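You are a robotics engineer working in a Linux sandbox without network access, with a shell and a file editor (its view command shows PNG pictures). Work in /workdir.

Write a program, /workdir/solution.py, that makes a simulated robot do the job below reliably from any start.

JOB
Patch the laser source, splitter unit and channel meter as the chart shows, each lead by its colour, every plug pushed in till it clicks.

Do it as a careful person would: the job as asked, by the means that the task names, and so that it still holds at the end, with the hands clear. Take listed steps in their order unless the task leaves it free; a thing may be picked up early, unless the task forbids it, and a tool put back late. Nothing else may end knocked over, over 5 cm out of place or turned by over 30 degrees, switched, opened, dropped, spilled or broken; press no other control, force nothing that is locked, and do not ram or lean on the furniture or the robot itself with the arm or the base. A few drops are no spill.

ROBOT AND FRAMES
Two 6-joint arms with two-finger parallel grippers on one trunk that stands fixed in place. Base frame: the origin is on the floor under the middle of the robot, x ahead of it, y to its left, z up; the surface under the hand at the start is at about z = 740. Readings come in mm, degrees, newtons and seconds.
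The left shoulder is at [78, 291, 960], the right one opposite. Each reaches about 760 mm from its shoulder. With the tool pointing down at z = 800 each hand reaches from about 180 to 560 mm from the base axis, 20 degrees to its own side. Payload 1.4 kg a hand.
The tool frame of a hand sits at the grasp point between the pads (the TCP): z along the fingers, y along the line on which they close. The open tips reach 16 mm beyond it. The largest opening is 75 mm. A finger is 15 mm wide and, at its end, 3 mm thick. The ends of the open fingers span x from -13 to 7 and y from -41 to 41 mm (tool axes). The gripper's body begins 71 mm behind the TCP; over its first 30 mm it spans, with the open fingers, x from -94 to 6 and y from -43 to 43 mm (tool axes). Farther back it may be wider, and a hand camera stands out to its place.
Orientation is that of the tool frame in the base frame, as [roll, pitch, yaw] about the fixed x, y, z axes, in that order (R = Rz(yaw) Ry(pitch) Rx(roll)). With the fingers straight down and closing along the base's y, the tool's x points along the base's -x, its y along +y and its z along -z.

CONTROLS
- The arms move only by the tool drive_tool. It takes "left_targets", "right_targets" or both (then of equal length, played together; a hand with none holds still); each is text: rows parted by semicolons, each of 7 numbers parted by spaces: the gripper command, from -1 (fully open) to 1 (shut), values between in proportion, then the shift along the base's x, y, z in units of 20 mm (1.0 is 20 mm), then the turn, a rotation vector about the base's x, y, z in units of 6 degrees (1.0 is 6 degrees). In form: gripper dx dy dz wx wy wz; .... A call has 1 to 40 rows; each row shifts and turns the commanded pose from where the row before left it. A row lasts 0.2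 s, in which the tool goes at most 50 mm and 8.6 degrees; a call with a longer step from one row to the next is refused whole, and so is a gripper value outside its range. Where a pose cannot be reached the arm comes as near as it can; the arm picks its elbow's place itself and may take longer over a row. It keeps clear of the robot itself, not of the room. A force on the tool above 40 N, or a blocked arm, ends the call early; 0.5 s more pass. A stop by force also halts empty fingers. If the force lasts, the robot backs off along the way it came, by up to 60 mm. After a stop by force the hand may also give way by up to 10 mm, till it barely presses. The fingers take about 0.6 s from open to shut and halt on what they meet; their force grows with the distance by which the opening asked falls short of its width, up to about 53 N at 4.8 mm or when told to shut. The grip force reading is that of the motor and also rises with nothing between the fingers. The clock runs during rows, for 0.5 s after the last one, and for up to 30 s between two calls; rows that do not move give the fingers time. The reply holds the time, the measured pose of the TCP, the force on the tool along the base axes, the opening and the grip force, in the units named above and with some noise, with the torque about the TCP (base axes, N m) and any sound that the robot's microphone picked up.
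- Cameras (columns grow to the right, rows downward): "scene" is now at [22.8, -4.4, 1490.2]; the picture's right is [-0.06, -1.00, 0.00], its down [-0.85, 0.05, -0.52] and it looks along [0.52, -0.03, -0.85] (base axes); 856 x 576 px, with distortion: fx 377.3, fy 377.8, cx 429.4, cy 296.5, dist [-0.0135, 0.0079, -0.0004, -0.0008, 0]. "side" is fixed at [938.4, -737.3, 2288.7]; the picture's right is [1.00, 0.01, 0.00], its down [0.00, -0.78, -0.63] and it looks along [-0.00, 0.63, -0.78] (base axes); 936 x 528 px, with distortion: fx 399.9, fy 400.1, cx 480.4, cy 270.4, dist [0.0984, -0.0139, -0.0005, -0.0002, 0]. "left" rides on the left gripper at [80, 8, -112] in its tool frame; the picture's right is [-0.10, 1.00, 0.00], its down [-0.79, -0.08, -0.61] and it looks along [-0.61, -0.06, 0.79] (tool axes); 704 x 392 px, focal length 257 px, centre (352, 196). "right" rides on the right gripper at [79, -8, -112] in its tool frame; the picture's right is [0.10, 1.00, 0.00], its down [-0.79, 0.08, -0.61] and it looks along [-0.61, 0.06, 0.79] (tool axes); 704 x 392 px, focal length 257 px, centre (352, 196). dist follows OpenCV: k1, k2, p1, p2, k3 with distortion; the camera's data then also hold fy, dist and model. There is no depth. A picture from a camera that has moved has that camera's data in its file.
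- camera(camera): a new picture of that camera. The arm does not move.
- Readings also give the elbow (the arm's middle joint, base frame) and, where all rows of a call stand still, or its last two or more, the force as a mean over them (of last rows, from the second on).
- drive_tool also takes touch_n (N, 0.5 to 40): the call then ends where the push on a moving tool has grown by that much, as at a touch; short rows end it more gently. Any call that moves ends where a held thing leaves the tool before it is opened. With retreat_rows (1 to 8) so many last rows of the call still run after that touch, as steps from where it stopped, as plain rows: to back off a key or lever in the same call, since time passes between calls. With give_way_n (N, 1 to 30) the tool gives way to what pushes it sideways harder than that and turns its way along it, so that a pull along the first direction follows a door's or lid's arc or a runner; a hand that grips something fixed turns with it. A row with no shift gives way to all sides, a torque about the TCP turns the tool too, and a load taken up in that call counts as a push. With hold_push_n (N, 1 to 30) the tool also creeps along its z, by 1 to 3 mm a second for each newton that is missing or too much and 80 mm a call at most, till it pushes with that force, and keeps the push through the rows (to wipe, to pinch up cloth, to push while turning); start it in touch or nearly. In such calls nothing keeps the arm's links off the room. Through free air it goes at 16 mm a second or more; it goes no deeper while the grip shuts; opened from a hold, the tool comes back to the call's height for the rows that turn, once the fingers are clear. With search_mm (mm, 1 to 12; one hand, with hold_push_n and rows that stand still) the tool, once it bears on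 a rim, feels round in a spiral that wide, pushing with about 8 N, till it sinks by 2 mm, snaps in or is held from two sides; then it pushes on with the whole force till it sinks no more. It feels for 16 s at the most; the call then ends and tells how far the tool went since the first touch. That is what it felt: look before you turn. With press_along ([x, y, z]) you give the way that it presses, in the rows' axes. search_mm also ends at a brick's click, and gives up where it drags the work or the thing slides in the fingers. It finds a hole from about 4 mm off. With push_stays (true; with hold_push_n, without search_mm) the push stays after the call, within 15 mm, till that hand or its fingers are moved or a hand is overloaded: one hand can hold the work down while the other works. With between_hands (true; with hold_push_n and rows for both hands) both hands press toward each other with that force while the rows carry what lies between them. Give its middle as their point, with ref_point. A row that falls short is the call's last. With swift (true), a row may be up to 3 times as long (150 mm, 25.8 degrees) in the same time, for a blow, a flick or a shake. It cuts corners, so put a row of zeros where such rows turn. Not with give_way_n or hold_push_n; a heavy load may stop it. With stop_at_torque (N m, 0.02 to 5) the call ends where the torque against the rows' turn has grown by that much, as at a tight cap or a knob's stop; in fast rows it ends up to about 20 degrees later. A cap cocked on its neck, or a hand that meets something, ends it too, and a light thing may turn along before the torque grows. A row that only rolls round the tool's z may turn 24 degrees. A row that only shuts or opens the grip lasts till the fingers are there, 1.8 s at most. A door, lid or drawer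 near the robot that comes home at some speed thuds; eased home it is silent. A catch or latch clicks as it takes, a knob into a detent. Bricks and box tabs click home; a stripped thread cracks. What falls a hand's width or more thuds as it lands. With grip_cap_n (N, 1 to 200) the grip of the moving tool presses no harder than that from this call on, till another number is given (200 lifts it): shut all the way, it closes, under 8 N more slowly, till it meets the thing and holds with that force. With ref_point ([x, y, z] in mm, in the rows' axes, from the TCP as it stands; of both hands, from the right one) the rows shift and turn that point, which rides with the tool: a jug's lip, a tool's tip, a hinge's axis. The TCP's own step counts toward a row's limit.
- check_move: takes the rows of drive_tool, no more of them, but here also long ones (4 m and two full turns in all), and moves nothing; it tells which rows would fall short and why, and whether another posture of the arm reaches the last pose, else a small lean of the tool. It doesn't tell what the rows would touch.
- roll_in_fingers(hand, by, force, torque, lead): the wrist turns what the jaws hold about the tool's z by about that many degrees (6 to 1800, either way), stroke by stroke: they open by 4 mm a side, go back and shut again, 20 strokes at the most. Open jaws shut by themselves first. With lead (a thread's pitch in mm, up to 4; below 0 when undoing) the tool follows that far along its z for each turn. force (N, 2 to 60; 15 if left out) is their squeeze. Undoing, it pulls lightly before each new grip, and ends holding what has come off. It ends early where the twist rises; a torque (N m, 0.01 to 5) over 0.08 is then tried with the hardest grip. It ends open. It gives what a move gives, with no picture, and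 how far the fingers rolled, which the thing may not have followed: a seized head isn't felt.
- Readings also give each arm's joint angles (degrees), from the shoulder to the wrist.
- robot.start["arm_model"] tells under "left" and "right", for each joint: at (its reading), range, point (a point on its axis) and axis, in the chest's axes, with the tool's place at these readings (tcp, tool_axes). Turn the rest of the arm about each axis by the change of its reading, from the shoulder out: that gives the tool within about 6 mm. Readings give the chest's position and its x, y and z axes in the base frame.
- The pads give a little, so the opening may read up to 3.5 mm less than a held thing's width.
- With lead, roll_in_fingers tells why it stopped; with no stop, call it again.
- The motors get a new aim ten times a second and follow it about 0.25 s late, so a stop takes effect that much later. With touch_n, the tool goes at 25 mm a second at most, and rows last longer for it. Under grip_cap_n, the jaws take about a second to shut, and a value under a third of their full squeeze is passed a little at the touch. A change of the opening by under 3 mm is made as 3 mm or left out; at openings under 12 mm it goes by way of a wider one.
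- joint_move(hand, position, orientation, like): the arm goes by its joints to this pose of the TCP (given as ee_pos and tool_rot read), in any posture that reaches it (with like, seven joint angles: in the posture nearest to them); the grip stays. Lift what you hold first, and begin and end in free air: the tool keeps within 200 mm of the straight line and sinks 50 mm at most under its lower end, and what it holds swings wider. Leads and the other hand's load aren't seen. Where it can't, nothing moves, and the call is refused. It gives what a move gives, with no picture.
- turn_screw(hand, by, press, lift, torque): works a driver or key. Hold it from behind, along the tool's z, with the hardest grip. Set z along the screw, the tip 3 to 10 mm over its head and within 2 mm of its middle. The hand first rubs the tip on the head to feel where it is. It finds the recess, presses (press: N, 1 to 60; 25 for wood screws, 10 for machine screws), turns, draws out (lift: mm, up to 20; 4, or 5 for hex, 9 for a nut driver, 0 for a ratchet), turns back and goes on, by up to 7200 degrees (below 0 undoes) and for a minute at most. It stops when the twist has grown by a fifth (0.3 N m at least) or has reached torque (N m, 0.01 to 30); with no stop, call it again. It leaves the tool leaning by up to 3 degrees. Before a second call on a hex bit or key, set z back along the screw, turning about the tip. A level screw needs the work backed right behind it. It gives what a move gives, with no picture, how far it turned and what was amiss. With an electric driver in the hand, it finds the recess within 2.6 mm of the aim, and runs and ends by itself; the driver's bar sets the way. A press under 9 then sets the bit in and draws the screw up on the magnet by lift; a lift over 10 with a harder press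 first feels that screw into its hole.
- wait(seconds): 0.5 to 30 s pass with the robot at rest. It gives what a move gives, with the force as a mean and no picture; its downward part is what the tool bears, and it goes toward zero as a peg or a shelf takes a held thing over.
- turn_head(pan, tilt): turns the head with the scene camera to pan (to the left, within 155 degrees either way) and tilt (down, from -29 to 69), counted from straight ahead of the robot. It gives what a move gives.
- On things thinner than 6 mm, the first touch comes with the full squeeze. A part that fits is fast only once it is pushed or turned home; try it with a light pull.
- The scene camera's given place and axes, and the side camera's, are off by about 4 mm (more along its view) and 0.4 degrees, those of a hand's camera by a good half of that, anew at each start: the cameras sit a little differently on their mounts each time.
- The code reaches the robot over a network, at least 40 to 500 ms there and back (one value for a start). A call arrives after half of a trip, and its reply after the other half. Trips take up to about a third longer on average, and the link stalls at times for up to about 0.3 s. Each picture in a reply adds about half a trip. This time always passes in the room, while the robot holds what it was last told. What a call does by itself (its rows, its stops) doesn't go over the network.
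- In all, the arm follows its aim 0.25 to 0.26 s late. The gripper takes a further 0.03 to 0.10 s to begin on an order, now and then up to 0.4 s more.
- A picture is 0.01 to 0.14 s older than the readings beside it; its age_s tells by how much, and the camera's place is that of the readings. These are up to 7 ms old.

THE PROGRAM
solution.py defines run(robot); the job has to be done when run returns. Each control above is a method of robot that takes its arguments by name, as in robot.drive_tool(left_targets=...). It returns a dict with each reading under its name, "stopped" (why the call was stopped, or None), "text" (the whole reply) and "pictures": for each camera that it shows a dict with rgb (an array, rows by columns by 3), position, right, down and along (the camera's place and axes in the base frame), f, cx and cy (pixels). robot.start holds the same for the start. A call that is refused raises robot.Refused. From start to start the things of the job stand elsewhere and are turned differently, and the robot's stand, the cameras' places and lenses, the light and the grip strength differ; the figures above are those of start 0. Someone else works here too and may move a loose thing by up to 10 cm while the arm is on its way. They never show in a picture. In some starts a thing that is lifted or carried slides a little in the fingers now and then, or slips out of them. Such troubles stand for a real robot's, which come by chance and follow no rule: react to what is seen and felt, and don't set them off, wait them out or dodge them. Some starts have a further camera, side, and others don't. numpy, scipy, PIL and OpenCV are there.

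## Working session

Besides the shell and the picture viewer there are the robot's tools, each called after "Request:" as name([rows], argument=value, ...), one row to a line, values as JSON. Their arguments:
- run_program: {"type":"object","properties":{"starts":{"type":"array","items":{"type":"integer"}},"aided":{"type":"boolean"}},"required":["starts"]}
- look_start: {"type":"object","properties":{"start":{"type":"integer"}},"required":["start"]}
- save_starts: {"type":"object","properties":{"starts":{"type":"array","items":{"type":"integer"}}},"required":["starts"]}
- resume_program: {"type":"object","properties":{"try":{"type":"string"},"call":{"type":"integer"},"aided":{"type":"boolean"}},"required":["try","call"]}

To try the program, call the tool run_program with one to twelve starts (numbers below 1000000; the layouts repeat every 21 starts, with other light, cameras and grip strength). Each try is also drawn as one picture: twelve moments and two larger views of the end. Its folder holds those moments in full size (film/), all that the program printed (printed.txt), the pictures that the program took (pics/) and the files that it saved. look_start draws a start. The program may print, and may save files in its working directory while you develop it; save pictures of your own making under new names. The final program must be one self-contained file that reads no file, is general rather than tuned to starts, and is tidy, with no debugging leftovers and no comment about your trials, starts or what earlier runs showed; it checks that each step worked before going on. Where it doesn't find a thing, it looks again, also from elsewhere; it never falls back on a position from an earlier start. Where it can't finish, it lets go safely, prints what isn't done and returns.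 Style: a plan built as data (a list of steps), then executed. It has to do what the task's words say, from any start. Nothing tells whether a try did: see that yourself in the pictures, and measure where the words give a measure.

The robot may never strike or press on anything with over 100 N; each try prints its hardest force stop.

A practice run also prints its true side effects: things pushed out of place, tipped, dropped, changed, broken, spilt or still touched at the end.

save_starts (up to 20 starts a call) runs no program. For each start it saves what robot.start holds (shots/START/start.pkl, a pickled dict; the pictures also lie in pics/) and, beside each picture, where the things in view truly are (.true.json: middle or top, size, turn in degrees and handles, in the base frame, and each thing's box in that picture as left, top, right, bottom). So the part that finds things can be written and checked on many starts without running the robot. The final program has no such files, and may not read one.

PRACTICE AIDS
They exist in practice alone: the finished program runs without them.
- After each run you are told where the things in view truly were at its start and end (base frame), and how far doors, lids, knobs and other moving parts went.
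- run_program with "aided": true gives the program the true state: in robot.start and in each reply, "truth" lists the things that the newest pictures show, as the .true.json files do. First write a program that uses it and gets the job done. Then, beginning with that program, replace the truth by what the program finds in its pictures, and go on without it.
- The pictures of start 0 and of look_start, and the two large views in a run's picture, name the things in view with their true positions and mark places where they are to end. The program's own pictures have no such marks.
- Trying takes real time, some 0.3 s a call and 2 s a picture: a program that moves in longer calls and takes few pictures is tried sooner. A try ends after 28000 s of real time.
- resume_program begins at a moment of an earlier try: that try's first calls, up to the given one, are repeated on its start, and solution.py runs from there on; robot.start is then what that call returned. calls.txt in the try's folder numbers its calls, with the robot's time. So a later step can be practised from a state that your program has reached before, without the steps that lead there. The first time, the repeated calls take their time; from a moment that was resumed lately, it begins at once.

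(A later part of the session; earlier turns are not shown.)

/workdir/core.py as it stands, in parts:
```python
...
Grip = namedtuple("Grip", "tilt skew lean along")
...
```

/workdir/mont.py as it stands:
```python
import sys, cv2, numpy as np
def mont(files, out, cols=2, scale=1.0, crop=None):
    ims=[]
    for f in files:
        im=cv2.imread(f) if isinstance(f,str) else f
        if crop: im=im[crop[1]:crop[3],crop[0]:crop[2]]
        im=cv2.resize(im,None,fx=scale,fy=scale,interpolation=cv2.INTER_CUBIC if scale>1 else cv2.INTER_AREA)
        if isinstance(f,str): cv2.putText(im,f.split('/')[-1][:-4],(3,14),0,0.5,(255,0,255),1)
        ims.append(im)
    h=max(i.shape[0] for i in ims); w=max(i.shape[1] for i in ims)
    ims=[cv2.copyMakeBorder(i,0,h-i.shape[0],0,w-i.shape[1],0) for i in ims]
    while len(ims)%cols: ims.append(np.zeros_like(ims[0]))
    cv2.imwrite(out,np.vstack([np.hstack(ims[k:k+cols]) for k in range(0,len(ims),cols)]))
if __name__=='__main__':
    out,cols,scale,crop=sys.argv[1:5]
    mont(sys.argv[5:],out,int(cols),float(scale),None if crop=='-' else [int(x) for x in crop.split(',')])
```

```bash
cd /workdir && cut -c1-200 runs/028_start1/dev.txt
```

```text
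[  17 p  8    18] cal left [504.4   74.95 738.98] 8 ['OUT', 'IN', '1', '2', '3', '4', 'A', 'B', 'C', 'D']
[  36 p 17    42] cal right [496.12  76.66 739.75] 8 ['OUT', 'IN', '1', '2', '3', '4', 'A', 'B', 'C', 'D']
[  45 p 21    54] [('3', [-10.0, 143.0]), ('A', [-12.0, -243.0]), ('C', [-110.0, -224.0]), ('IN', [-146.0, -248.0]), ('D', [-82.0, -351.0]), ('2', [-77.0, 263.0]), ('4', [-192.0, 141.0]), ('OUT', [-15
[  48 p 22    67] TROUBLE 3 no hand can take the green plug where it lies
[  53 p 23    73]  fetch green 3 [-10.26 150.42   4.32] 89 left Grip(tilt=25, skew=0, lean=-20, along=-22.5) 3.8 T(494 192 745 y89 t90 z740-750)
[  57 p 24    85]  fetch green 3 [-10.92 145.44   4.44] 89 right Grip(tilt=35, skew=0, lean=-20, along=-22.5) 3.2 T(494 192 745 y89 t90 z740-750)
[  61 p 25    96] TROUBLE 3 no hand can take the green plug where it lies
[  64 p 26   100]  fetch green 3 [-11.49 150.23   4.82] 89 right Grip(tilt=35, skew=0, lean=-20, along=-22.5) 2.9 T(494 192 745 y89 t90 z740-750)
[  72 p 28   108]   touch -1.37 share 0.96 miss [ 2.99 -0.05 -0.01] True T(494 192 745 y89 t90 z740-750)
[  81 p 29   116]   touch -0.04 share 0.91 miss [-2.03  0.56  0.21] True T(494 192 745 y89 t90 z740-750)
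[  82 p 29   118]   opening 9.9
[  84 p 30   119]   hold 0.91 [ 0.45 -1.31 -1.61] 9.9 T(492 189 749 y90 t89 z742-756)
[  89 p 31   127]   hold 0.77 [ 0.62 -1.01 -3.66] 9.9 T(462 39 783 y1 t90 z777-789)
[ 100 p 35   136]   enter 0.0 [ 1.87 -1.11 -0.46] [ 1.88 -1.07 -0.66] T(477 37 781 y0 t90 z775-786)
[ 105 p 36   141]   hold 0.78 [ 0.57 -1.22 -1.69] 9.8 T(468 37 782 y0 t90 z777-788)
[ 116 p 40   150]   enter 0.0 [-1.48  0.74 -0.11] [-1.47  0.77 -0.07] T(477 38 780 y1 t89 z775-786)
[ 120 p 41   154]   hold 0.84 [ 0.56 -1.39 -1.45] 9.9 T(468 35 778 y0 t89 z772-783)
[ 131 p 45   164]   enter 1.7 [-1.47  1.27  1.96] [-1.47  1.27  1.97] T(478 39 782 y1 t89 z777-788)
[ 136 p 46   169]   hold 0.75 [ 0.36 -1.17 -2.41] 9.9 T(468 37 780 y0 t90 z774-785)
[ 147 p 50   178]   enter 1.7 [-1.43  0.04 -0.33] [-1.41  0.06 -0.31] T(478 38 780 y0 t89 z774-786)
[ 153 p 51   184]   hold 0.87 [ 0.33 -1.19 -2.2 ] 9.9 T(469 35 780 y0 t90 z774-785)
[ 164 p 55   192]   enter 1.7 [-1.53  0.71  3.05] [-1.55  0.71  3.05] T(477 38 784 y0 t89 z778-789)
[ 171 p 56   199]   hold 0.85 [ 0.35 -1.26 -1.92] 9.9 T(469 37 783 y0 t90 z777-788)
[ 182 p 60   208]   enter 1.7 [-0.73 -0.52  1.91] [-0.71 -0.52  1.92] T(478 37 782 y0 t89 z777-788)
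[ 186 p 61   212]   hold 0.81 [ 0.29 -1.37 -1.62] 9.9 T(468 35 778 y0 t89 z773-784)
[ 197 p 65   222]   enter -1.7 [-1.47  0.5  -0.72] [-1.47  0.5  -0.71] T(478 38 780 y0 t89 z774-785)
[ 199 p 65   225] TROUBLE 3 the green plug does not find the mouth of port 3
[ 201 p 65   228]   move to [-121.   -315.59    4.9 ] -60.0
[ 211 p 66   241]  fetch green 3 [-122.39 -316.8     5.03] -66 right Grip(tilt=35, skew=0, lean=0, along=-22.5) 0.1 T(372 -218 751 y-67 t78 z738-763)
[ 214 p 67   244]   find_near [57] 0.44 1.29
[ 214 p 67   244] TROUBLE 3 the green plug is not where it was
[ 221 p 69   256]  fetch green 3 [-122.41 -316.71    5.17] -65 right Grip(tilt=30, skew=0, lean=0, along=-22.5) 0.3 T(372 -218 751 y-67 t78 z738-763)
[ 224 p 70   259]   find_near [58] 0.64 1.62
[ 229 p 71   264]   touch 0.03 share 0.58 miss [-1.6   0.4   0.05] True T(372 -218 751 y-67 t78 z738-763)
[ 230 p 71   266]   opening 10.5
[ 232 p 72   267]   hold 0.81 [ 0.51 -5.29  9.96] 10.5 T(368 -219 773 y-66 t80 z763-783)
[ 239 p 73   276]   hold 0.79 [ 0.53 -0.48 -0.84] 10.4 T(465 37 781 y0 t89 z776-787)
[ 250 p 77   285]   enter 0.0 [ 2.54 -0.03  0.8 ] [ 5.49 -0.06  0.78] T(483 37 782 y-1 t90 z777-788)
[ 252 p 77   290]   stroke 12 [6.73 0.   0.89] 0 T(484 37 783 y0 t89 z777-788)
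[ 253 p 77   293]   stroke 17 [10.1   1.04  1.07] 1 T(488 37 782 y0 t89 z777-788)
[ 254 p 77   297]   stroke 17 [10.27  1.34  1.52] 1 T(488 37 782 y0 t89 z777-788)
[ 255 p 78   297]   pressed 3 True [10.81 -0.07  0.61]
[ 260 p 79   305]  fetch orange A [ -16.16 -229.29    5.2 ] -56 right Grip(tilt=35, skew=0, lean=0, along=-22.5) 0.1 T(475 -132 745 y-56 t89 z740-751)
[ 269 p 81   313]   touch 0.1 share 0.97 miss [1.27 2.26 0.09] True T(475 -132 745 y-56 t89 z740-751)
[ 270 p 81   315]   opening 10.2
[ 272 p 82   317]   hold 0.86 [ 0.08 -0.54  1.64] 10.2 T(474 -134 766 y-57 t89 z760-772)
[ 279 p 83   325]   hold 0.78 [ 0.1  -0.25  0.7 ] 10.2 T(468 -71 780 y0 t89 z775-786)
[ 290 p 87   334]   enter 0.0 [-3.85  0.28 -1.96] [-3.84  0.28 -2.  ] T(478 -71 779 y0 t87 z773-786)
[ 294 p 88   339]   hold 0.79 [ 0.24 -0.23  0.51] 10.2 T(468 -72 780 y0 t89 z774-786)
[ 305 p 92   348]   enter 0.0 [0.43 0.11 0.93] [3.1  0.1  0.93] T(482 -71 783 y0 t89 z777-788)
[ 307 p 92   353]   stroke 12 [5.39 0.05 1.85] 0 T(484 -71 783 y0 t88 z777-789)
[ 308 p 92   357]   stroke 17 [ 5.33 -0.    1.58] 0 T(484 -71 783 y0 t88 z777-789)
[ 309 p 92   362]   stroke 22 [9.68 0.71 1.27] 1 T(488 -71 782 y0 t89 z777-788)
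[ 310 p 92   366]   stroke 22 [9.95 0.48 1.73] 1 T(488 -71 782 y0 t89 z777-788)
[ 311 p 93   366]   pressed A True [9.34 0.1  0.63]
[ 316 p 94   374]  fetch blue C [-109.28 -225.01    4.37] -80 right Grip(tilt=35, skew=12, lean=0, along=-22.5) 1.1 T(392 -123 745 y-81 t90 z740-750)
[ 325 p 96   383]   touch -0.28 share 0.99 miss [-0.41  1.18  0.03] True T(392 -123 745 y-81 t90 z740-750)
[ 326 p 96   385]   opening 10.2
[ 328 p 97   387]   hold 0.87 [0.43 0.38 1.51] 10.2 T(390 -126 770 y-69 t90 z764-775)
[ 333 p 98   394]   hold 0.7 [ 0.11  1.03 -6.09] 10.2 T(465 -146 783 y0 t90 z778-789)
[ 344 p102   403]   enter 0.0 [ 0.84 -0.05 -0.41] [ 3.31 -0.04 -0.43] T(482 -147 782 y0 t91 z776-787)
[ 346 p102   409]   stroke 12 [ 4.91  0.3  -0.47] 0 T(484 -147 782 y0 t89 z777-788)
[ 347 p102   412]   stroke 17 [ 6.44 -0.13 -0.45] 0 T(485 -147 782 y0 t89 z777-788)
[ 348 p102   418]   stroke 22 [ 8.87 -0.02 -0.29] 1 T(488 -147 782 y0 t90 z777-787)
[ 349 p102   423]   stroke 22 [ 9.82 -0.3   0.07] 1 T(488 -147 782 y0 t90 z777-787)
[ 350 p103   423]   pressed C True [ 9.85 -0.06 -0.47]
[ 356 p104   435]  fetch yellow IN [-149.52 -249.76    5.1 ] -91 left Grip(tilt=35, skew=0, lean=0, along=-22.5) 0.1 T(359 -146 745 y-90 t90 z740-750)
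[ 364 p106   442]   touch -0.57 share 0.98 miss [ 0.42 -0.29 -0.01] False T(359 -146 745 y-90 t90 z740-750)
[ 365 p106   444]   opening 10.2
[ 367 p107   446]   hold 0.94 [-0.13 -0.02  0.4 ] 10.2 T(356 -144 767 y-90 t90 z762-772)
[ 373 p108   454]   hold 0.84 [-0.12  0.58 -1.46] 10.2 T(468 149 782 y0 t90 z776-787)
[ 384 p112   464]   enter 0.0 [0.62 0.27 0.13] [3.32 0.25 0.11] T(482 151 782 y0 t91 z776-787)
[ 386 p112   469]   stroke 12 [ 5.36 -0.08  0.26] 0 T(485 151 782 y0 t90 z777-787)
[ 387 p112   473]   stroke 17 [ 8.07  0.45 -0.1 ] 0 T(487 151 782 y0 t90 z777-787)
[ 388 p112   478]   stroke 22 [ 8.94 -1.62  0.76] 1 T(488 151 782 y0 t90 z777-787)
[ 389 p112   483]   stroke 22 [ 9.01 -1.19  0.37] 1 T(488 151 782 y0 t90 z777-787)
[ 390 p113   483]   pressed IN True [9.34 0.25 0.13]
[ 396 p114   496]  fetch green D [ -81.6  -344.59    4.36] -92 right Grip(tilt=30, skew=0, lean=0, along=-22.5) 0.3 T(426 -242 745 y-93 t90 z740-750)
[ 405 p116   504]   touch 0.26 share 0.98 miss [-1.19  0.46  0.08] False T(426 -242 745 y-93 t90 z740-750)
[ 406 p116   506]   opening 10.2
[ 408 p117   507]   hold 0.91 [ 0.41 -0.17  0.54] 10.2 T(425 -242 769 y-92 t90 z764-774)
[ 415 p118   517]   hold 0.74 [ 0.23  0.58 -2.23] 10.2 T(466 -185 782 y0 t90 z777-787)
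[ 426 p122   526]   enter 0.0 [ 0.84 -0.26 -0.33] [ 2.7  -0.23 -0.37] T(481 -185 782 y0 t91 z776-787)
[ 428 p122   532]   stroke 12 [ 5.48 -0.59 -0.12] 0 T(483 -185 782 y0 t90 z777-787)
[ 429 p122   536]   stroke 17 [ 5.72 -0.34 -0.43] 0 T(484 -185 782 y0 t89 z777-788)
[ 430 p122   541]   stroke 22 [ 6.65 -0.11 -0.41] 0 T(484 -185 782 y0 t90 z777-787)
[ 431 p122   544]     the right arm stopped: stopped in row 15 (right hand): the arm was blocked; the commanded pose is now the measured one
[ 431 p122   544]   stroke 27 [ 9.98 -0.93 -0.01] 1 T(488 -185 782 y0 t90 z777-787)
[ 432 p122   548]     the right arm stopped: stopped in row 15 (right hand): the arm was blocked; the commanded pose is now the measured one
[ 432 p122   548]   stroke 27 [10.83 -0.76 -0.19] 1 T(488 -185 782 y0 t90 z777-787)
[ 433 p123   548]   pressed D True [10.29 -0.3  -0.31]
[ 439 p124   560]   find_near [] 0.27 4.77
[ 439 p124   560] TROUBLE 2 the orange plug is not where it was
[ 444 p126   570]  fetch orange 2 [-73.84 247.66   5.08] 93 left Grip(tilt=30, skew=0, lean=0, along=-22.5) 0.3 T(433 295 745 y92 t90 z740-750)
[ 452 p128   578]   touch 0.31 share 0.99 miss [ 1.97 -0.04  0.09] False T(433 295 745 y92 t90 z740-750)
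[ 453 p128   579]   opening 10.2
[ 455 p129   581]   hold 0.93 [-0.15 -0.29  0.79] 10.2 T(430 295 767 y92 t90 z762-772)
[ 460 p130   590]   hold 0.74 [-0.06  0.21 -1.03] 10.2 T(469 73 781 y0 t90 z776-786)
[ 471 p134   599]   enter 0.0 [-4.72 -0.13 -3.5 ] [-4.7  -0.13 -3.55] T(477 75 777 y0 t88 z771-783)
[ 476 p135   604]   hold 0.86 [-0.15  0.39 -2.88] 10.2 T(469 77 781 y0 t90 z776-786)
[ 487 p139   613]   enter 0.0 [-1.63  0.08  1.45] [-1.62  0.08  1.44] T(477 75 783 y0 t89 z778-789)
[ 492 p140   618]   hold 0.86 [-0.2   0.32 -2.56] 10.2 T(468 77 782 y0 t90 z776-787)
[ 503 p144   627]   enter 0.0 [-1.61 -1.5   1.34] [-1.56 -1.49  1.3 ] T(478 74 783 y-1 t90 z778-788)
[ 507 p145   632]   hold 0.87 [-0.15  0.33 -2.15] 10.2 T(467 78 780 y0 t90 z775-785)
[ 518 p149   641]   enter 0.0 [0.64 0.14 0.46] [3.56 0.12 0.39] T(483 75 782 y0 t91 z776-787)
[ 520 p149   646]   stroke 12 [ 4.65 -0.09 -0.08] 0 T(484 75 782 y0 t89 z777-788)
[ 521 p149   650]   stroke 17 [ 8.56 -1.33 -0.08] 1 T(488 75 782 y0 t90 z777-787)
[ 522 p149   654]   stroke 17 [ 8.96 -0.53  0.32] 1 T(488 75 782 y0 t90 z777-787)
[ 523 p150   654]   pressed 2 True [9.38 0.11 0.37]
[ 529 p151   667]   find_near [] 0.59 6.05
[ 529 p151   667]  fetch red 4 [-197.13  141.63    5.  ] 92 right Grip(tilt=35, skew=0, lean=0, along=-22.5) 0.1 T(313 190 745 y91 t90 z740-750)
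[ 538 p153   675]   touch 0.08 share 0.97 miss [-2.3  -2.61  0.02] False T(313 190 745 y91 t90 z740-750)
[ 539 p153   677]   opening 10.2
[ 541 p154   678]   hold 0.89 [ 0.68 -0.03  0.42] 10.2 T(312 187 763 y91 t89 z758-768)
[ 547 p155   688]   hold 0.81 [ 0.41  0.47 -1.75] 10.2 T(466 -1 781 y0 t90 z776-786)
[ 558 p159   697]   enter 0.0 [ 1.55 -0.16 -0.14] [ 4.66 -0.16 -0.2 ] T(483 -1 782 y0 t91 z776-787)
[ 560 p159   702]   stroke 12 [ 7.91 -0.6   0.67] 0 T(485 -1 782 y0 t90 z777-787)
[ 561 p159   706]   stroke 17 [11.22 -0.28  0.6 ] 1 T(488 -1 782 y0 t90 z776-787)
[ 562 p159   709]   stroke 17 [10.84 -0.62  0.05] 1 T(488 -1 782 y0 t91 z776-787)
[ 563 p160   709]   pressed 4 True [10.32 -0.15 -0.2 ]
[ 569 p161   722]  fetch yellow OUT [-150.17  252.73    4.76] 90 left Grip(tilt=35, skew=0, lean=0, along=-22.5) 0.1 T(355 299 745 y90 t90 z740-750)
[ 577 p163   730]   touch -0.09 share 0.98 miss [2.29 1.39 0.02] False T(355 299 745 y90 t90 z740-750)
[ 581 p164   733]   touch -0.71 share 0.98 miss [-0.72 -1.53  0.1 ] False T(355 299 745 y90 t90 z740-750)
[ 582 p164   735]   opening 10.2
[ 584 p165   736]   hold 0.92 [-0.43  0.17  0.73] 10.2 T(354 300 773 y90 t90 z768-778)
[ 589 p166   744]   hold 0.94 [-0.21  0.93 -1.8 ] 10.2 T(468 235 782 y0 t90 z777-787)
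[ 600 p170   754]   enter 0.0 [-0.61  0.4   0.47] [2.37 0.33 0.3 ] T(483 235 782 y0 t90 z777-787)
[ 602 p170   760]   stroke 12 [ 8.07 -0.32  0.25] 1 T(488 235 782 y0 t90 z777-787)
[ 603 p170   763]   stroke 12 [8.37 0.66 0.55] 1 T(488 235 782 y0 t90 z777-787)
[ 604 p171   763]   pressed OUT True [7.83 0.34 0.21]
[ 609 p172   772]  fetch red B [-185.2  -359.55    4.76] -90 left Grip(tilt=35, skew=0, lean=0, along=-22.5) 0.1 T(324 -257 745 y-90 t90 z740-750)
[ 618 p174   780]   touch -0.62 share 0.98 miss [-0.25  0.12 -0.  ] False T(324 -257 745 y-90 t90 z740-750)
[ 619 p174   782]   opening 10.2
[ 621 p175   783]   hold 0.9 [-0.17 -0.11  0.66] 10.2 T(322 -255 764 y-90 t89 z759-769)
[ 627 p176   792]   hold 0.86 [-0.12  0.45 -1.99] 10.2 T(467 -110 780 y0 t90 z775-785)
[ 638 p180   801]   enter 0.0 [1.26 0.12 0.03] [3.53 0.07 0.1 ] T(482 -109 782 y0 t90 z777-787)
[ 640 p180   806]   stroke 12 [ 5.12  0.46 -0.11] 0 T(483 -109 782 y-1 t89 z777-788)
[ 641 p180   810]   stroke 17 [ 6.19  0.49 -0.13] 0 T(485 -109 782 y-1 t89 z777-788)
[ 642 p180   814]   stroke 22 [ 9.71  0.01 -0.05] 1 T(488 -109 782 y0 t90 z777-787)
[ 643 p180   818]   stroke 22 [10.1  -0.29  0.64] 1 T(488 -109 782 y0 t90 z777-787)
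[ 644 p181   818]   pressed B True [9.81 0.1  0.08]
[ 649 p182   828]   find_near [243] 0.0 0.0
[ 649 p182   828] TROUBLE 1 the blue plug is not where it was
[ 654 p183   838]   find_near [213] 0.0 0.0
[ 654 p183   838] TROUBLE 1 the blue plug is not where it was
[ 656 p183   843] TROUBLE 1 no hand can take the blue plug where it lies
[ 658 p183   850] home 9 missing ['1'] cpu 47.39
```

```bash
cd /workdir && cat > lg.sh <<'E'
# compact log
grep -v "opening 10\.[2-4]\|stroke .*\] 0 \|was blocked\| cal " runs/$1/dev.txt | cut -c1-${2:-175} | sed 's/Grip(tilt=/G(/; s/ skew=//; s/ lean=//; s/ along=//; s/   */ /g'
E
sh lg.sh 028_start0 | awk '{k=$0; sub(/^\[[^]]*\]/,"",k); if(k!=p1 && k!=p2) print; p2=p1; p1=k}' | grep -v "stroke" | head -190
```

```text
[ 45 p 21 52] [('A', [-19.0, -222.0]), ('D', [-84.0, -216.0]), ('C', [-124.0, -231.0]), ('OUT', [-145.0, 182.0]), ('IN', [-156.0, -326.0]), ('3', [-3.0, 285.0]), ('4', [-2
[ 47 p 22 63] find_near [] 0.0 0.0
[ 47 p 22 63] TROUBLE A the orange plug is not where it was
[ 52 p 24 73] fetch orange A [ -19.34 -227.28 5.58] -81 left G(35,0,10,-22.5) 1.6 T(482 -121 745 y-80 t90 z740-750)
[ 61 p 26 82] touch -6.71 share 0.44 miss [ 4.81 0.4 -0.05] True T(482 -121 745 y-80 t90 z740-750)
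[ 68 p 27 87] touch -14.63 share 0.29 miss [ 4.43 1.14 -0.17] True T(482 -121 745 y-80 t90 z740-750)
[ 68 p 27 87] TROUBLE A the fingers did not come down beside the orange plug
[ 73 p 28 94] find_near [] 0.0 0.0
[ 73 p 28 94] TROUBLE A the orange plug is not where it was
[ 79 p 30 105] fetch orange A [-126. 279.19 4.89] 102 left G(35,0,0,-22.5) 0.1 T(386 327 745 y102 t90 z740-750)
[ 81 p 31 106] fetch orange A [-124.57 279.09 5.37] 102 left G(35,0,0,-22.5) 0.2 T(386 327 745 y102 t90 z740-750)
[ 90 p 33 115] touch 0.45 share 0.97 miss [-0.64 1.19 0.08] False T(386 327 745 y102 t90 z740-750)
[ 93 p 34 118] hold 0.91 [-0.37 0.28 0.13] 10.2 T(384 326 767 y102 t90 z762-772)
[ 100 p 35 128] hold 0.88 [-0.22 0.83 -1.69] 10.2 T(467 -72 781 y0 t90 z776-786)
[ 111 p 39 136] enter 0.0 [ 0.15 0.01 -0.09] [ 3.29 0.02 -0.11] T(483 -71 782 y0 t91 z776-787)
[ 117 p 40 153] pressed A True [ 9.23 0.03 -0.11]
[ 122 p 41 161] fetch green D [ -0.16 285.97 4.5 ] 81 left G(30,0,0,-22.5) 0.3 T(499 335 745 y81 t90 z740-750)
[ 131 p 43 170] touch 0.92 share 1.0 miss [-1.62 0.25 0.03] False T(499 335 745 y81 t90 z740-750)
[ 134 p 44 173] hold 1.0 [-0.2 -0.06 0.6 ] 10.2 T(495 335 765 y81 t90 z760-770)
[ 134 p 44 173] move to [-156. 155.59 4.9 ] 60.0
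[ 145 p 45 193] fetch green D [-164.93 160.33 5.99] 62 right G(35,0,0,-22.5) 3.5 T(328 210 747 y61 t93 z739-755)
[ 152 p 47 200] touch -1.42 share 0.76 miss [7.63 0.45 0.02] True T(328 210 747 y61 t93 z739-755)
[ 156 p 48 204] touch -6.81 share 0.61 miss [10.69 1.71 -0.06] True T(328 210 747 y61 t93 z739-755)
[ 162 p 49 209] touch -9.85 share 0.8 miss [3.93 2.5 0.02] True T(328 210 747 y61 t93 z739-755)
[ 162 p 49 209] TROUBLE D the fingers did not come down beside the green plug
[ 168 p 50 223] fetch green D [-165.18 160.22 5.29] 63 right G(30,0,0,-22.5) 4.2 T(328 210 747 y61 t93 z739-755)
[ 172 p 51 233] fetch green D [-165.06 159.79 5.77] 63 right G(30,0,0,-22.5) 3.7 T(328 210 747 y61 t93 z739-755)
[ 180 p 53 240] touch -1.53 share 0.82 miss [ 5.83 -1.26 0. ] False T(328 210 747 y61 t93 z739-755)
[ 185 p 54 245] touch -6.36 share 0.87 miss [ 8.94 -0.69 -0.01] True T(328 210 747 y61 t93 z739-755)
[ 190 p 55 249] touch -10.81 share 0.87 miss [ 6.25 0.72 -0. ] True T(328 210 747 y61 t93 z739-755)
[ 190 p 55 249] TROUBLE D the fingers did not come down beside the green plug
[ 195 p 56 256] fetch green D [-164.87 160.47 6.1 ] 62 right G(40,0,0,-22.5) 3.9 T(328 210 747 y61 t93 z739-755)
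[ 202 p 58 262] touch -0.52 share 0.69 miss [ 3.45 -0.25 0.02] True T(328 210 747 y61 t93 z739-755)
[ 207 p 59 266] touch -6.15 share 0.36 miss [ 2.73 0.47 -0.05] True T(328 210 747 y61 t93 z739-755)
[ 207 p 59 266] TROUBLE D the fingers did not come down beside the green plug
[ 213 p 60 280] fetch green D [-165.16 160.15 5.26] 63 right G(25,0,0,-22.5) 4.2 T(328 210 747 y61 t93 z739-755)
[ 217 p 61 290] fetch green D [-167.93 154.04 5.34] 63 right G(25,0,0,-22.5) 4.1 T(328 210 747 y61 t93 z739-755)
[ 225 p 63 297] touch -0.42 share 0.81 miss [1.96 0.42 0.05] False T(328 210 747 y61 t93 z739-755)
[ 228 p 64 300] hold 0.82 [ 0.3 0.56 -0.73] 10.4 T(325 208 765 y63 t91 z760-771)
[ 234 p 65 309] hold 0.8 [ 0.34 1.23 -2.88] 10.4 T(467 -184 780 y0 t92 z773-786)
[ 245 p 69 318] enter 0.0 [-0.52 -0.27 -0.36] [ 1.78 -0.23 -0.4 ] T(482 -185 781 y0 t93 z774-787)
[ 253 p 70 343] pressed D True [ 8.71 -0.07 -0.42]
[ 258 p 71 353] fetch blue C [-184.45 270.99 5.03] 98 right G(40,0,-20,-22.5) 3.3 T(324 320 745 y98 t90 z740-750)
[ 268 p 73 363] touch -0.11 share 0.97 miss [-0.61 -1.06 -0.37] False T(324 320 745 y98 t90 z740-750)
[ 271 p 74 366] hold 0.94 [ 0.29 -1.55 -0.68] 10.4 T(324 316 755 y97 t89 z749-762)
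[ 276 p 75 375] hold 0.6 [ 0.4 -0.82 -8.8 ] 10.4 T(467 -146 780 y0 t91 z775-786)
[ 287 p 79 384] enter 0.0 [-0.99 -0.06 -1. ] [-0.95 -0.04 -0.98] T(477 -146 780 y0 t90 z774-785)
[ 292 p 80 389] hold 0.64 [ 0.36 -0.88 -6.94] 10.4 T(467 -148 780 y0 t90 z774-786)
[ 303 p 84 398] enter 0.0 [-0.84 0.32 0.89] [-0.77 0.34 0.91] T(478 -146 781 y0 t90 z776-787)
[ 307 p 85 402] hold 0.67 [ 0.45 -0.98 -5.53] 10.4 T(466 -149 779 y0 t90 z774-785)
[ 318 p 89 410] enter 1.7 [-0.01 -0.61 1.53] [ 0.01 -0.59 1.53] T(478 -147 782 y0 t90 z777-787)
[ 321 p 90 414] hold 0.56 [ 0.4 -1.03 -4.75] 10.4 T(467 -150 779 y0 t90 z774-785)
[ 332 p 94 423] enter 1.7 [-2.39 0.95 1.34] [-2.38 0.93 1.36] T(478 -146 781 y1 t90 z776-787)
[ 335 p 95 426] hold 0.58 [ 0.37 -0.88 -8.14] 10.4 T(469 -148 780 y0 t90 z774-785)
[ 346 p 99 435] enter -1.7 [-2.56 0.01 -3.4 ] [-2.44 0.05 -3.54] T(477 -146 777 y0 t90 z771-782)
[ 350 p100 439] hold 0.6 [ 0.48 -1.02 -4.38] 10.4 T(468 -149 778 y0 t90 z773-784)
[ 361 p104 448] enter -1.7 [-2.56 0.7 -3.11] [-2.49 0.71 -3.13] T(477 -146 777 y0 t90 z772-782)
[ 366 p105 453] hold 0.56 [ 0.38 -0.91 -7.95] 10.4 T(468 -148 780 y0 t90 z774-785)
[ 377 p109 462] enter -1.7 [-2.58 -0.31 -0.98] [-2.5 -0.29 -1.02] T(477 -147 779 y0 t90 z774-784)
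[ 379 p109 465] TROUBLE C the blue plug does not find the mouth of port C
[ 381 p109 468] move to [-191. 195.59 4.9 ] 60.0
[ 392 p110 484] find_near [320, 327, 334] 0.28 3.42
[ 392 p110 484] TROUBLE C the blue plug is not where it was
[ 397 p111 494] find_near [] 0.0 0.0
[ 405 p114 508] find_near [311, 325] 0.41 3.81
[ 410 p115 519] find_near [314] 0.0 0.0
[ 413 p116 526] fetch yellow OUT [-146.14 183.74 4.91] 89 left G(35,0,0,-22.5) 0.1 T(360 231 745 y89 t90 z740-750)
[ 421 p118 533] touch 0.64 share 0.99 miss [-3.99 0.6 0.07] False T(360 231 745 y89 t90 z740-750)
[ 426 p119 537] touch -1.15 share 0.95 miss [ 2.64 -2.48 0.12] False T(360 231 745 y89 t90 z740-750)
[ 431 p120 541] touch -2.28 share 0.97 miss [ 2.03 -2.3 0.08] False T(360 231 745 y89 t90 z740-750)
[ 435 p121 544] touch -1.08 share 0.98 miss [-0.22 -2.04 0.1 ] False T(360 231 745 y89 t90 z740-750)
[ 438 p122 548] hold 0.91 [-0.25 -0.24 1.46] 10.2 T(360 231 773 y88 t90 z768-778)
[ 445 p123 557] hold 0.93 [-0.13 0.61 -2.18] 10.2 T(470 234 781 y0 t90 z776-786)
[ 456 p127 566] enter 0.0 [-3.45 -0.15 0.63] [0.45 0.24 1.83] T(482 235 783 y0 t89 z777-788)
[ 460 p128 575] pressed OUT True [7.05 0.23 1.42]
[ 465 p129 583] find_near [] 0.08 5.39
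[ 465 p129 583] TROUBLE IN the yellow plug is not where it was
[ 478 p134 605] fetch yellow IN [-157.3 -258.6 4.89] -90 left G(35,0,0,-22.5) 0.1 T(350 -156 745 y-90 t90 z740-750)
[ 485 p136 612] touch 0.44 share 0.95 miss [ 1.65 -0.59 0.03] False T(350 -156 745 y-90 t90 z740-750)
[ 488 p137 615] hold 0.92 [-0.22 -0.11 0.83] 10.2 T(344 -152 766 y-90 t89 z760-771)
[ 494 p138 623] hold 0.9 [-0.22 0.71 -1.79] 10.2 T(467 150 782 y0 t90 z777-787)
[ 505 p142 632] enter 0.0 [0.52 0.33 0.2 ] [2.4 0.35 0.28] T(482 151 782 y0 t90 z777-787)
[ 510 p143 645] pressed IN True [9.21 0.4 0.18]
[ 515 p144 654] TROUBLE 3 no hand can take the green plug where it lies
[ 525 p145 675] fetch red 4 [-157.11 -429.59 4.99] -83 right G(35,0,0,-22.5) 0.1 T(345 -327 745 y-83 t90 z740-750)
[ 527 p146 677] fetch red 4 [-157.54 -429.1 5.1 ] -83 right G(35,0,0,-22.5) 0.1 T(345 -327 745 y-83 t90 z740-750)
[ 535 p148 684] touch -0.52 share 0.95 miss [-1.29 1.51 0. ] False T(345 -327 745 y-83 t90 z740-750)
[ 538 p149 687] hold 0.84 [0.67 0.44 1.61] 10.2 T(342 -327 770 y-82 t90 z765-775)
[ 544 p150 696] hold 0.84 [ 0.4 0.9 -1.59] 10.2 T(466 0 782 y0 t90 z777-787)
[ 555 p154 704] enter 0.0 [-0.41 0.45 0.66] [-0.4 0.46 0.65] T(477 -1 784 y0 t90 z778-789)
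[ 560 p155 709] hold 0.81 [ 0.54 0.9 -1.34] 10.2 T(468 -3 782 y0 t90 z777-787)
[ 571 p159 718] enter 0.0 [ 0.28 -0.1 -0.25] [ 3.08 -0.08 -0.28] T(482 -1 782 y0 t90 z777-787)
[ 577 p160 736] pressed 4 True [ 9.45 -0.05 -0.29]
[ 583 p161 749] find_near [] 0.0 0.0
[ 583 p161 749] TROUBLE 2 the orange plug is not where it was
[ 632 p176 838] fetch blue 1 [-187.12 203.12 4.09] 64 left G(35,0,0,-22.5) 0.1 T(305 251 746 y41 t90 z740-751)
[ 640 p178 845] touch 0.42 share 0.9 miss [-9.6 0.56 0.01] False T(305 251 746 y41 t90 z740-751)
[ 648 p179 851] touch 0.05 share 0.94 miss [ 0.02 -3.34 0.14] False T(305 251 746 y41 t90 z740-751)
[ 649 p179 853] opening 9.0
[ 651 p180 854] hold 0.82 [-1.01 2.84 -4.97] 9.0 T(306 251 771 y55 t90 z766-777)
[ 658 p181 864] hold 0.92 [-0.38 1.89 -8.97] 9.0 T(454 112 785 y59 t90 z780-791)
[ 669 p185 873] enter 0.0 [11.16 -1.34 7.17] [11.19 -1.34 7.24] T(477 111 792 y-108 t92 z786-799)
[ 674 p186 878] hold 0.96 [-0.45 1.86 -9.44] 9.0 T(454 115 786 y59 t90 z780-791)
[ 685 p190 887] enter 0.0 [11.17 -1.75 3.53] [11.25 -1.81 3.62] T(477 111 789 y-106 t92 z783-795)
[ 690 p191 892] hold 0.93 [-0.44 1.68 -8.36] 9.0 T(459 115 786 y-63 t90 z780-791)
[ 701 p195 900] enter 0.0 [7.33 0.39 2.97] [7.35 0.37 3.02] T(477 113 787 y-109 t91 z781-794)
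[ 708 p196 907] hold 0.83 [-0.41 1.42 -5.99] 9.0 T(462 114 785 y55 t90 z779-790)
[ 719 p200 916] enter 0.0 [ 3.35 0.92 -0.63] [ 3.37 0.91 -0.65] T(477 114 783 y-164 t90 z777-789)
[ 725 p201 921] hold 0.78 [-0.52 1.27 -4.03] 9.0 T(467 114 783 y147 t90 z777-788)
[ 736 p205 930] enter 0.0 [-0.55 0.77 -2.19] [-0.61 0.79 -2.17] T(478 113 780 y78 t90 z774-786)
[ 742 p206 936] hold 0.77 [-0.47 1.23 -4.69] 9.0 T(466 114 782 y72 t90 z776-788)
[ 753 p210 944] enter 0.0 [-0.59 0.34 0.12] [-0.62 0.31 0.1 ] T(477 113 783 y104 t89 z777-788)
[ 758 p211 949] hold 0.82 [-0.44 1.28 -4.15] 9.0 T(468 113 784 y73 t90 z778-789)
[ 769 p215 958] enter 1.7 [-0.6 0.67 0.84] [-0.68 0.68 0.91] T(477 113 783 y101 t89 z777-789)
[ 771 p215 961] TROUBLE 1 the blue plug does not find the mouth of port 1
[ 773 p215 964] move to [-147. 100. 4.9] 0.0
[ 790 p219 989] find_near [] 0.34 2.54
[ 790 p219 989] TROUBLE 1 the blue plug is not where it was
[ 798 p222 999] find_near [] 0.32 2.24
[ 805 p225 1009] find_near [] 0.31 2.4
[ 812 p228 1019] find_near [] 0.31 2.21
[ 815 p229 1026] fetch red B [-220.66 64.88 4.84] 96 right G(35,-24,0,-22.5) 2.4 T(288 113 745 y96 t90 z740-750)
[ 819 p230 1036] find_near [] 0.57 1.41
[ 819 p230 1036] fetch red B [-220.17 66.23 4.26] 95 right G(35,0,0,-22.5) 0.1 T(288 113 745 y96 t90 z740-750)
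[ 827 p232 1044] touch -0.09 share 0.94 miss [-0.47 -1.36 0.06] False T(288 113 745 y96 t90 z740-750)
[ 830 p233 1047] hold 0.83 [0.1 0.27 0.06] 10.2 T(286 111 768 y96 t89 z762-773)
[ 836 p234 1058] hold 0.79 [ 0.14 0.89 -3.83] 10.2 T(467 -108 783 y0 t91 z778-788)
[ 847 p238 1067] enter 0.0 [ 1.46 -0.08 -0.57] [ 4.69 -0.07 -0.59] T(482 -109 782 y0 t91 z776-787)
[ 853 p239 1085] pressed B True [10.72 -0.04 -0.76]
[ 859 p240 1096] depth OUT 0.71 [ 9.02 -0.19 0.57] True T(488 235 782 y0 t89 z777-788)
[ 859 p240 1096] depth IN 0.7 [8.69 0.14 0.74] True T(488 151 782 y0 t90 z777-787)
[ 862 p241 1099] depth 1 0.0 [8.75 0. 0. ] True T(329 177 748 y-170 t90 z740-755)
[ 862 p241 1099] depth 2 0.0 [8.75 0. 0. ] True T(488 -71 782 y0 t90 z777-787)
[ 862 p241 1099] depth 3 0.0 [8.75 0. 0. ] True T(426 -114 745 y-109 t90 z740-750)
[ 862 p241 1099] depth 4 0.77 [8.34 0.15 0.77] True T(488 -1 782 y0 t90 z777-787)
[ 866 p242 1107] depth A 0.78 [ 8.84 -0.38 1.06] True T(488 -71 782 y0 t90 z777-787)
[ 866 p242 1107] depth B 0.76 [ 8.8 -0.07 0.85] True T(488 -109 782 y0 t90 z777-787)
[ 866 p242 1107] depth C 0.0 [8.75 0. 0. ] True T(383 -130 745 y-76 t90 z740-750)
[ 866 p242 1107] depth D 0.7 [ 9.23 -0.18 0.33] True T(488 -185 781 y0 t92 z775-787)
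[ 866 p242 1107] [('2', [-33.0, -212.0]), ('3', [-87.0, -214.0]), ('C', [-148.0, 114.0]), ('1', [-164.0, 323.0])]
[ 866 p242 1107] TROUBLE 2 no hand can take the orange plug where it lies
[ 877 p243 1132] find_near [] 0.1 2.06
[ 877 p243 1132] TROUBLE 3 the green plug is not where it was
[ 888 p247 1154] find_near [] 0.0 22.23
[ 899 p251 1176] find_near [] 0.0 17.62
[ 910 p255 1198] find_near [] 0.16 1.76
[ 921 p259 1220] find_near [] 0.23 6.1
[ 926 p260 1232] find_near [] 0.26 2.37
[ 926 p260 1232] TROUBLE C the blue plug is not where it was
[ 933 p263 1243] find_near [] 0.26 2.77
[ 940 p266 1254] find_near [] 0.27 2.9
[ 947 p269 1265] find_near [] 0.24 3.11
[ 960 p274 1286] find_near [] 0.26 2.46
[ 968 p277 1299] find_near [] 0.46 3.8
[ 968 p277 1299] TROUBLE 1 the blue plug is not where it was
[ 975 p280 1309] find_near [] 0.39 2.34
[ 980 p282 1317] find_near [] 0.4 2.75
[ 988 p285 1328] find_near [] 0.33 2.42
[ 995 p288 1339] find_near [] 0.4 2.47
[ 998 p289 1343] depth OUT 0.72 [ 8.64 -0.17 0.83] True T(488 235 782 y0 t89 z777-788)
[ 998 p289 1343] depth IN 0.68 [8.32 0.29 0.7 ] True T(488 151 782 y0 t90 z777-787)
[1001 p290 1346] depth 1 0.0 [8.75 0. 0. ] True T(329 177 748 y-170 t90 z740-755)
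[1001 p290 1346] depth 2 0.0 [8.75 0. 0. ] True T(488 -71 782 y0 t90 z777-787)
[1001 p290 1346] depth 3 0.0 [8.75 0. 0. ] True T(426 -114 745 y-109 t90 z740-750)
[1001 p290 1346] depth 4 0.78 [8.46 0.34 0.91] True T(488 -1 782 y0 t90 z777-787)
[1005 p291 1355] depth A 0.71 [ 8.48 -0.31 0.76] True T(488 -71 782 y0 t90 z777-787)
[1005 p291 1355] depth B 0.74 [9.13 0.21 0.64] True T(488 -109 782 y0 t90 z777-787)
[1005 p291 1355] depth C 0.0 [8.75 0. 0. ] True T(383 -130 745 y-76 t90 z740-750)
[1005 p291 1355] depth D 0.69 [ 9.27 -0.19 0.3 ] True T(488 -185 781 y0 t92 z775-787)
[1008 p291 1360] home 6 missing ['1', '2', '3', 'C'] cpu 107.21
```

```bash
cd /workdir && python3 off.py 028_start0 22,23,24,25,26,27,28,29 2 1
```

```text
(no output)
```

View /workdir/v/a.png

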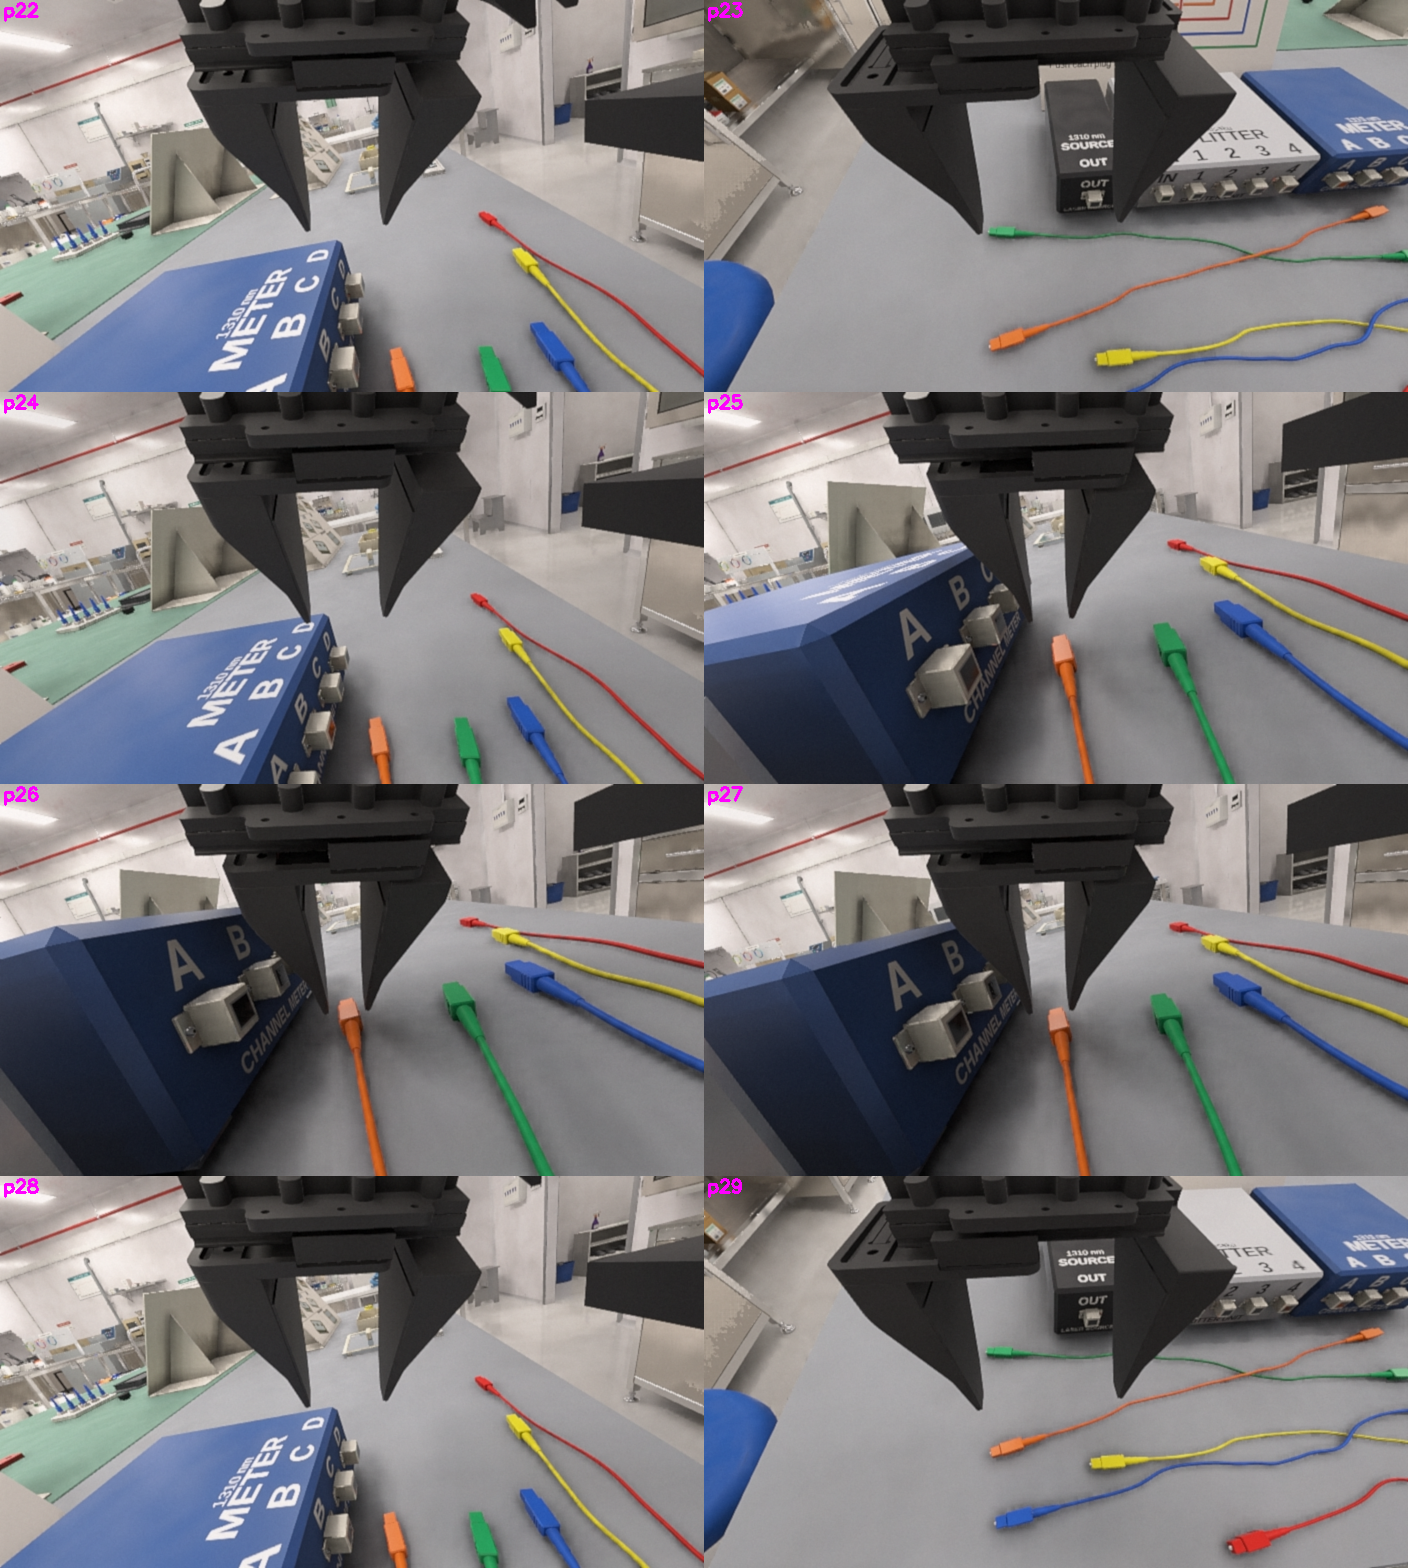

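```bash
cd /workdir && python3 off.py 028_start0 45,47,49,73,110,115,177,219,241,243 2 1
```

```text
(no output)
```

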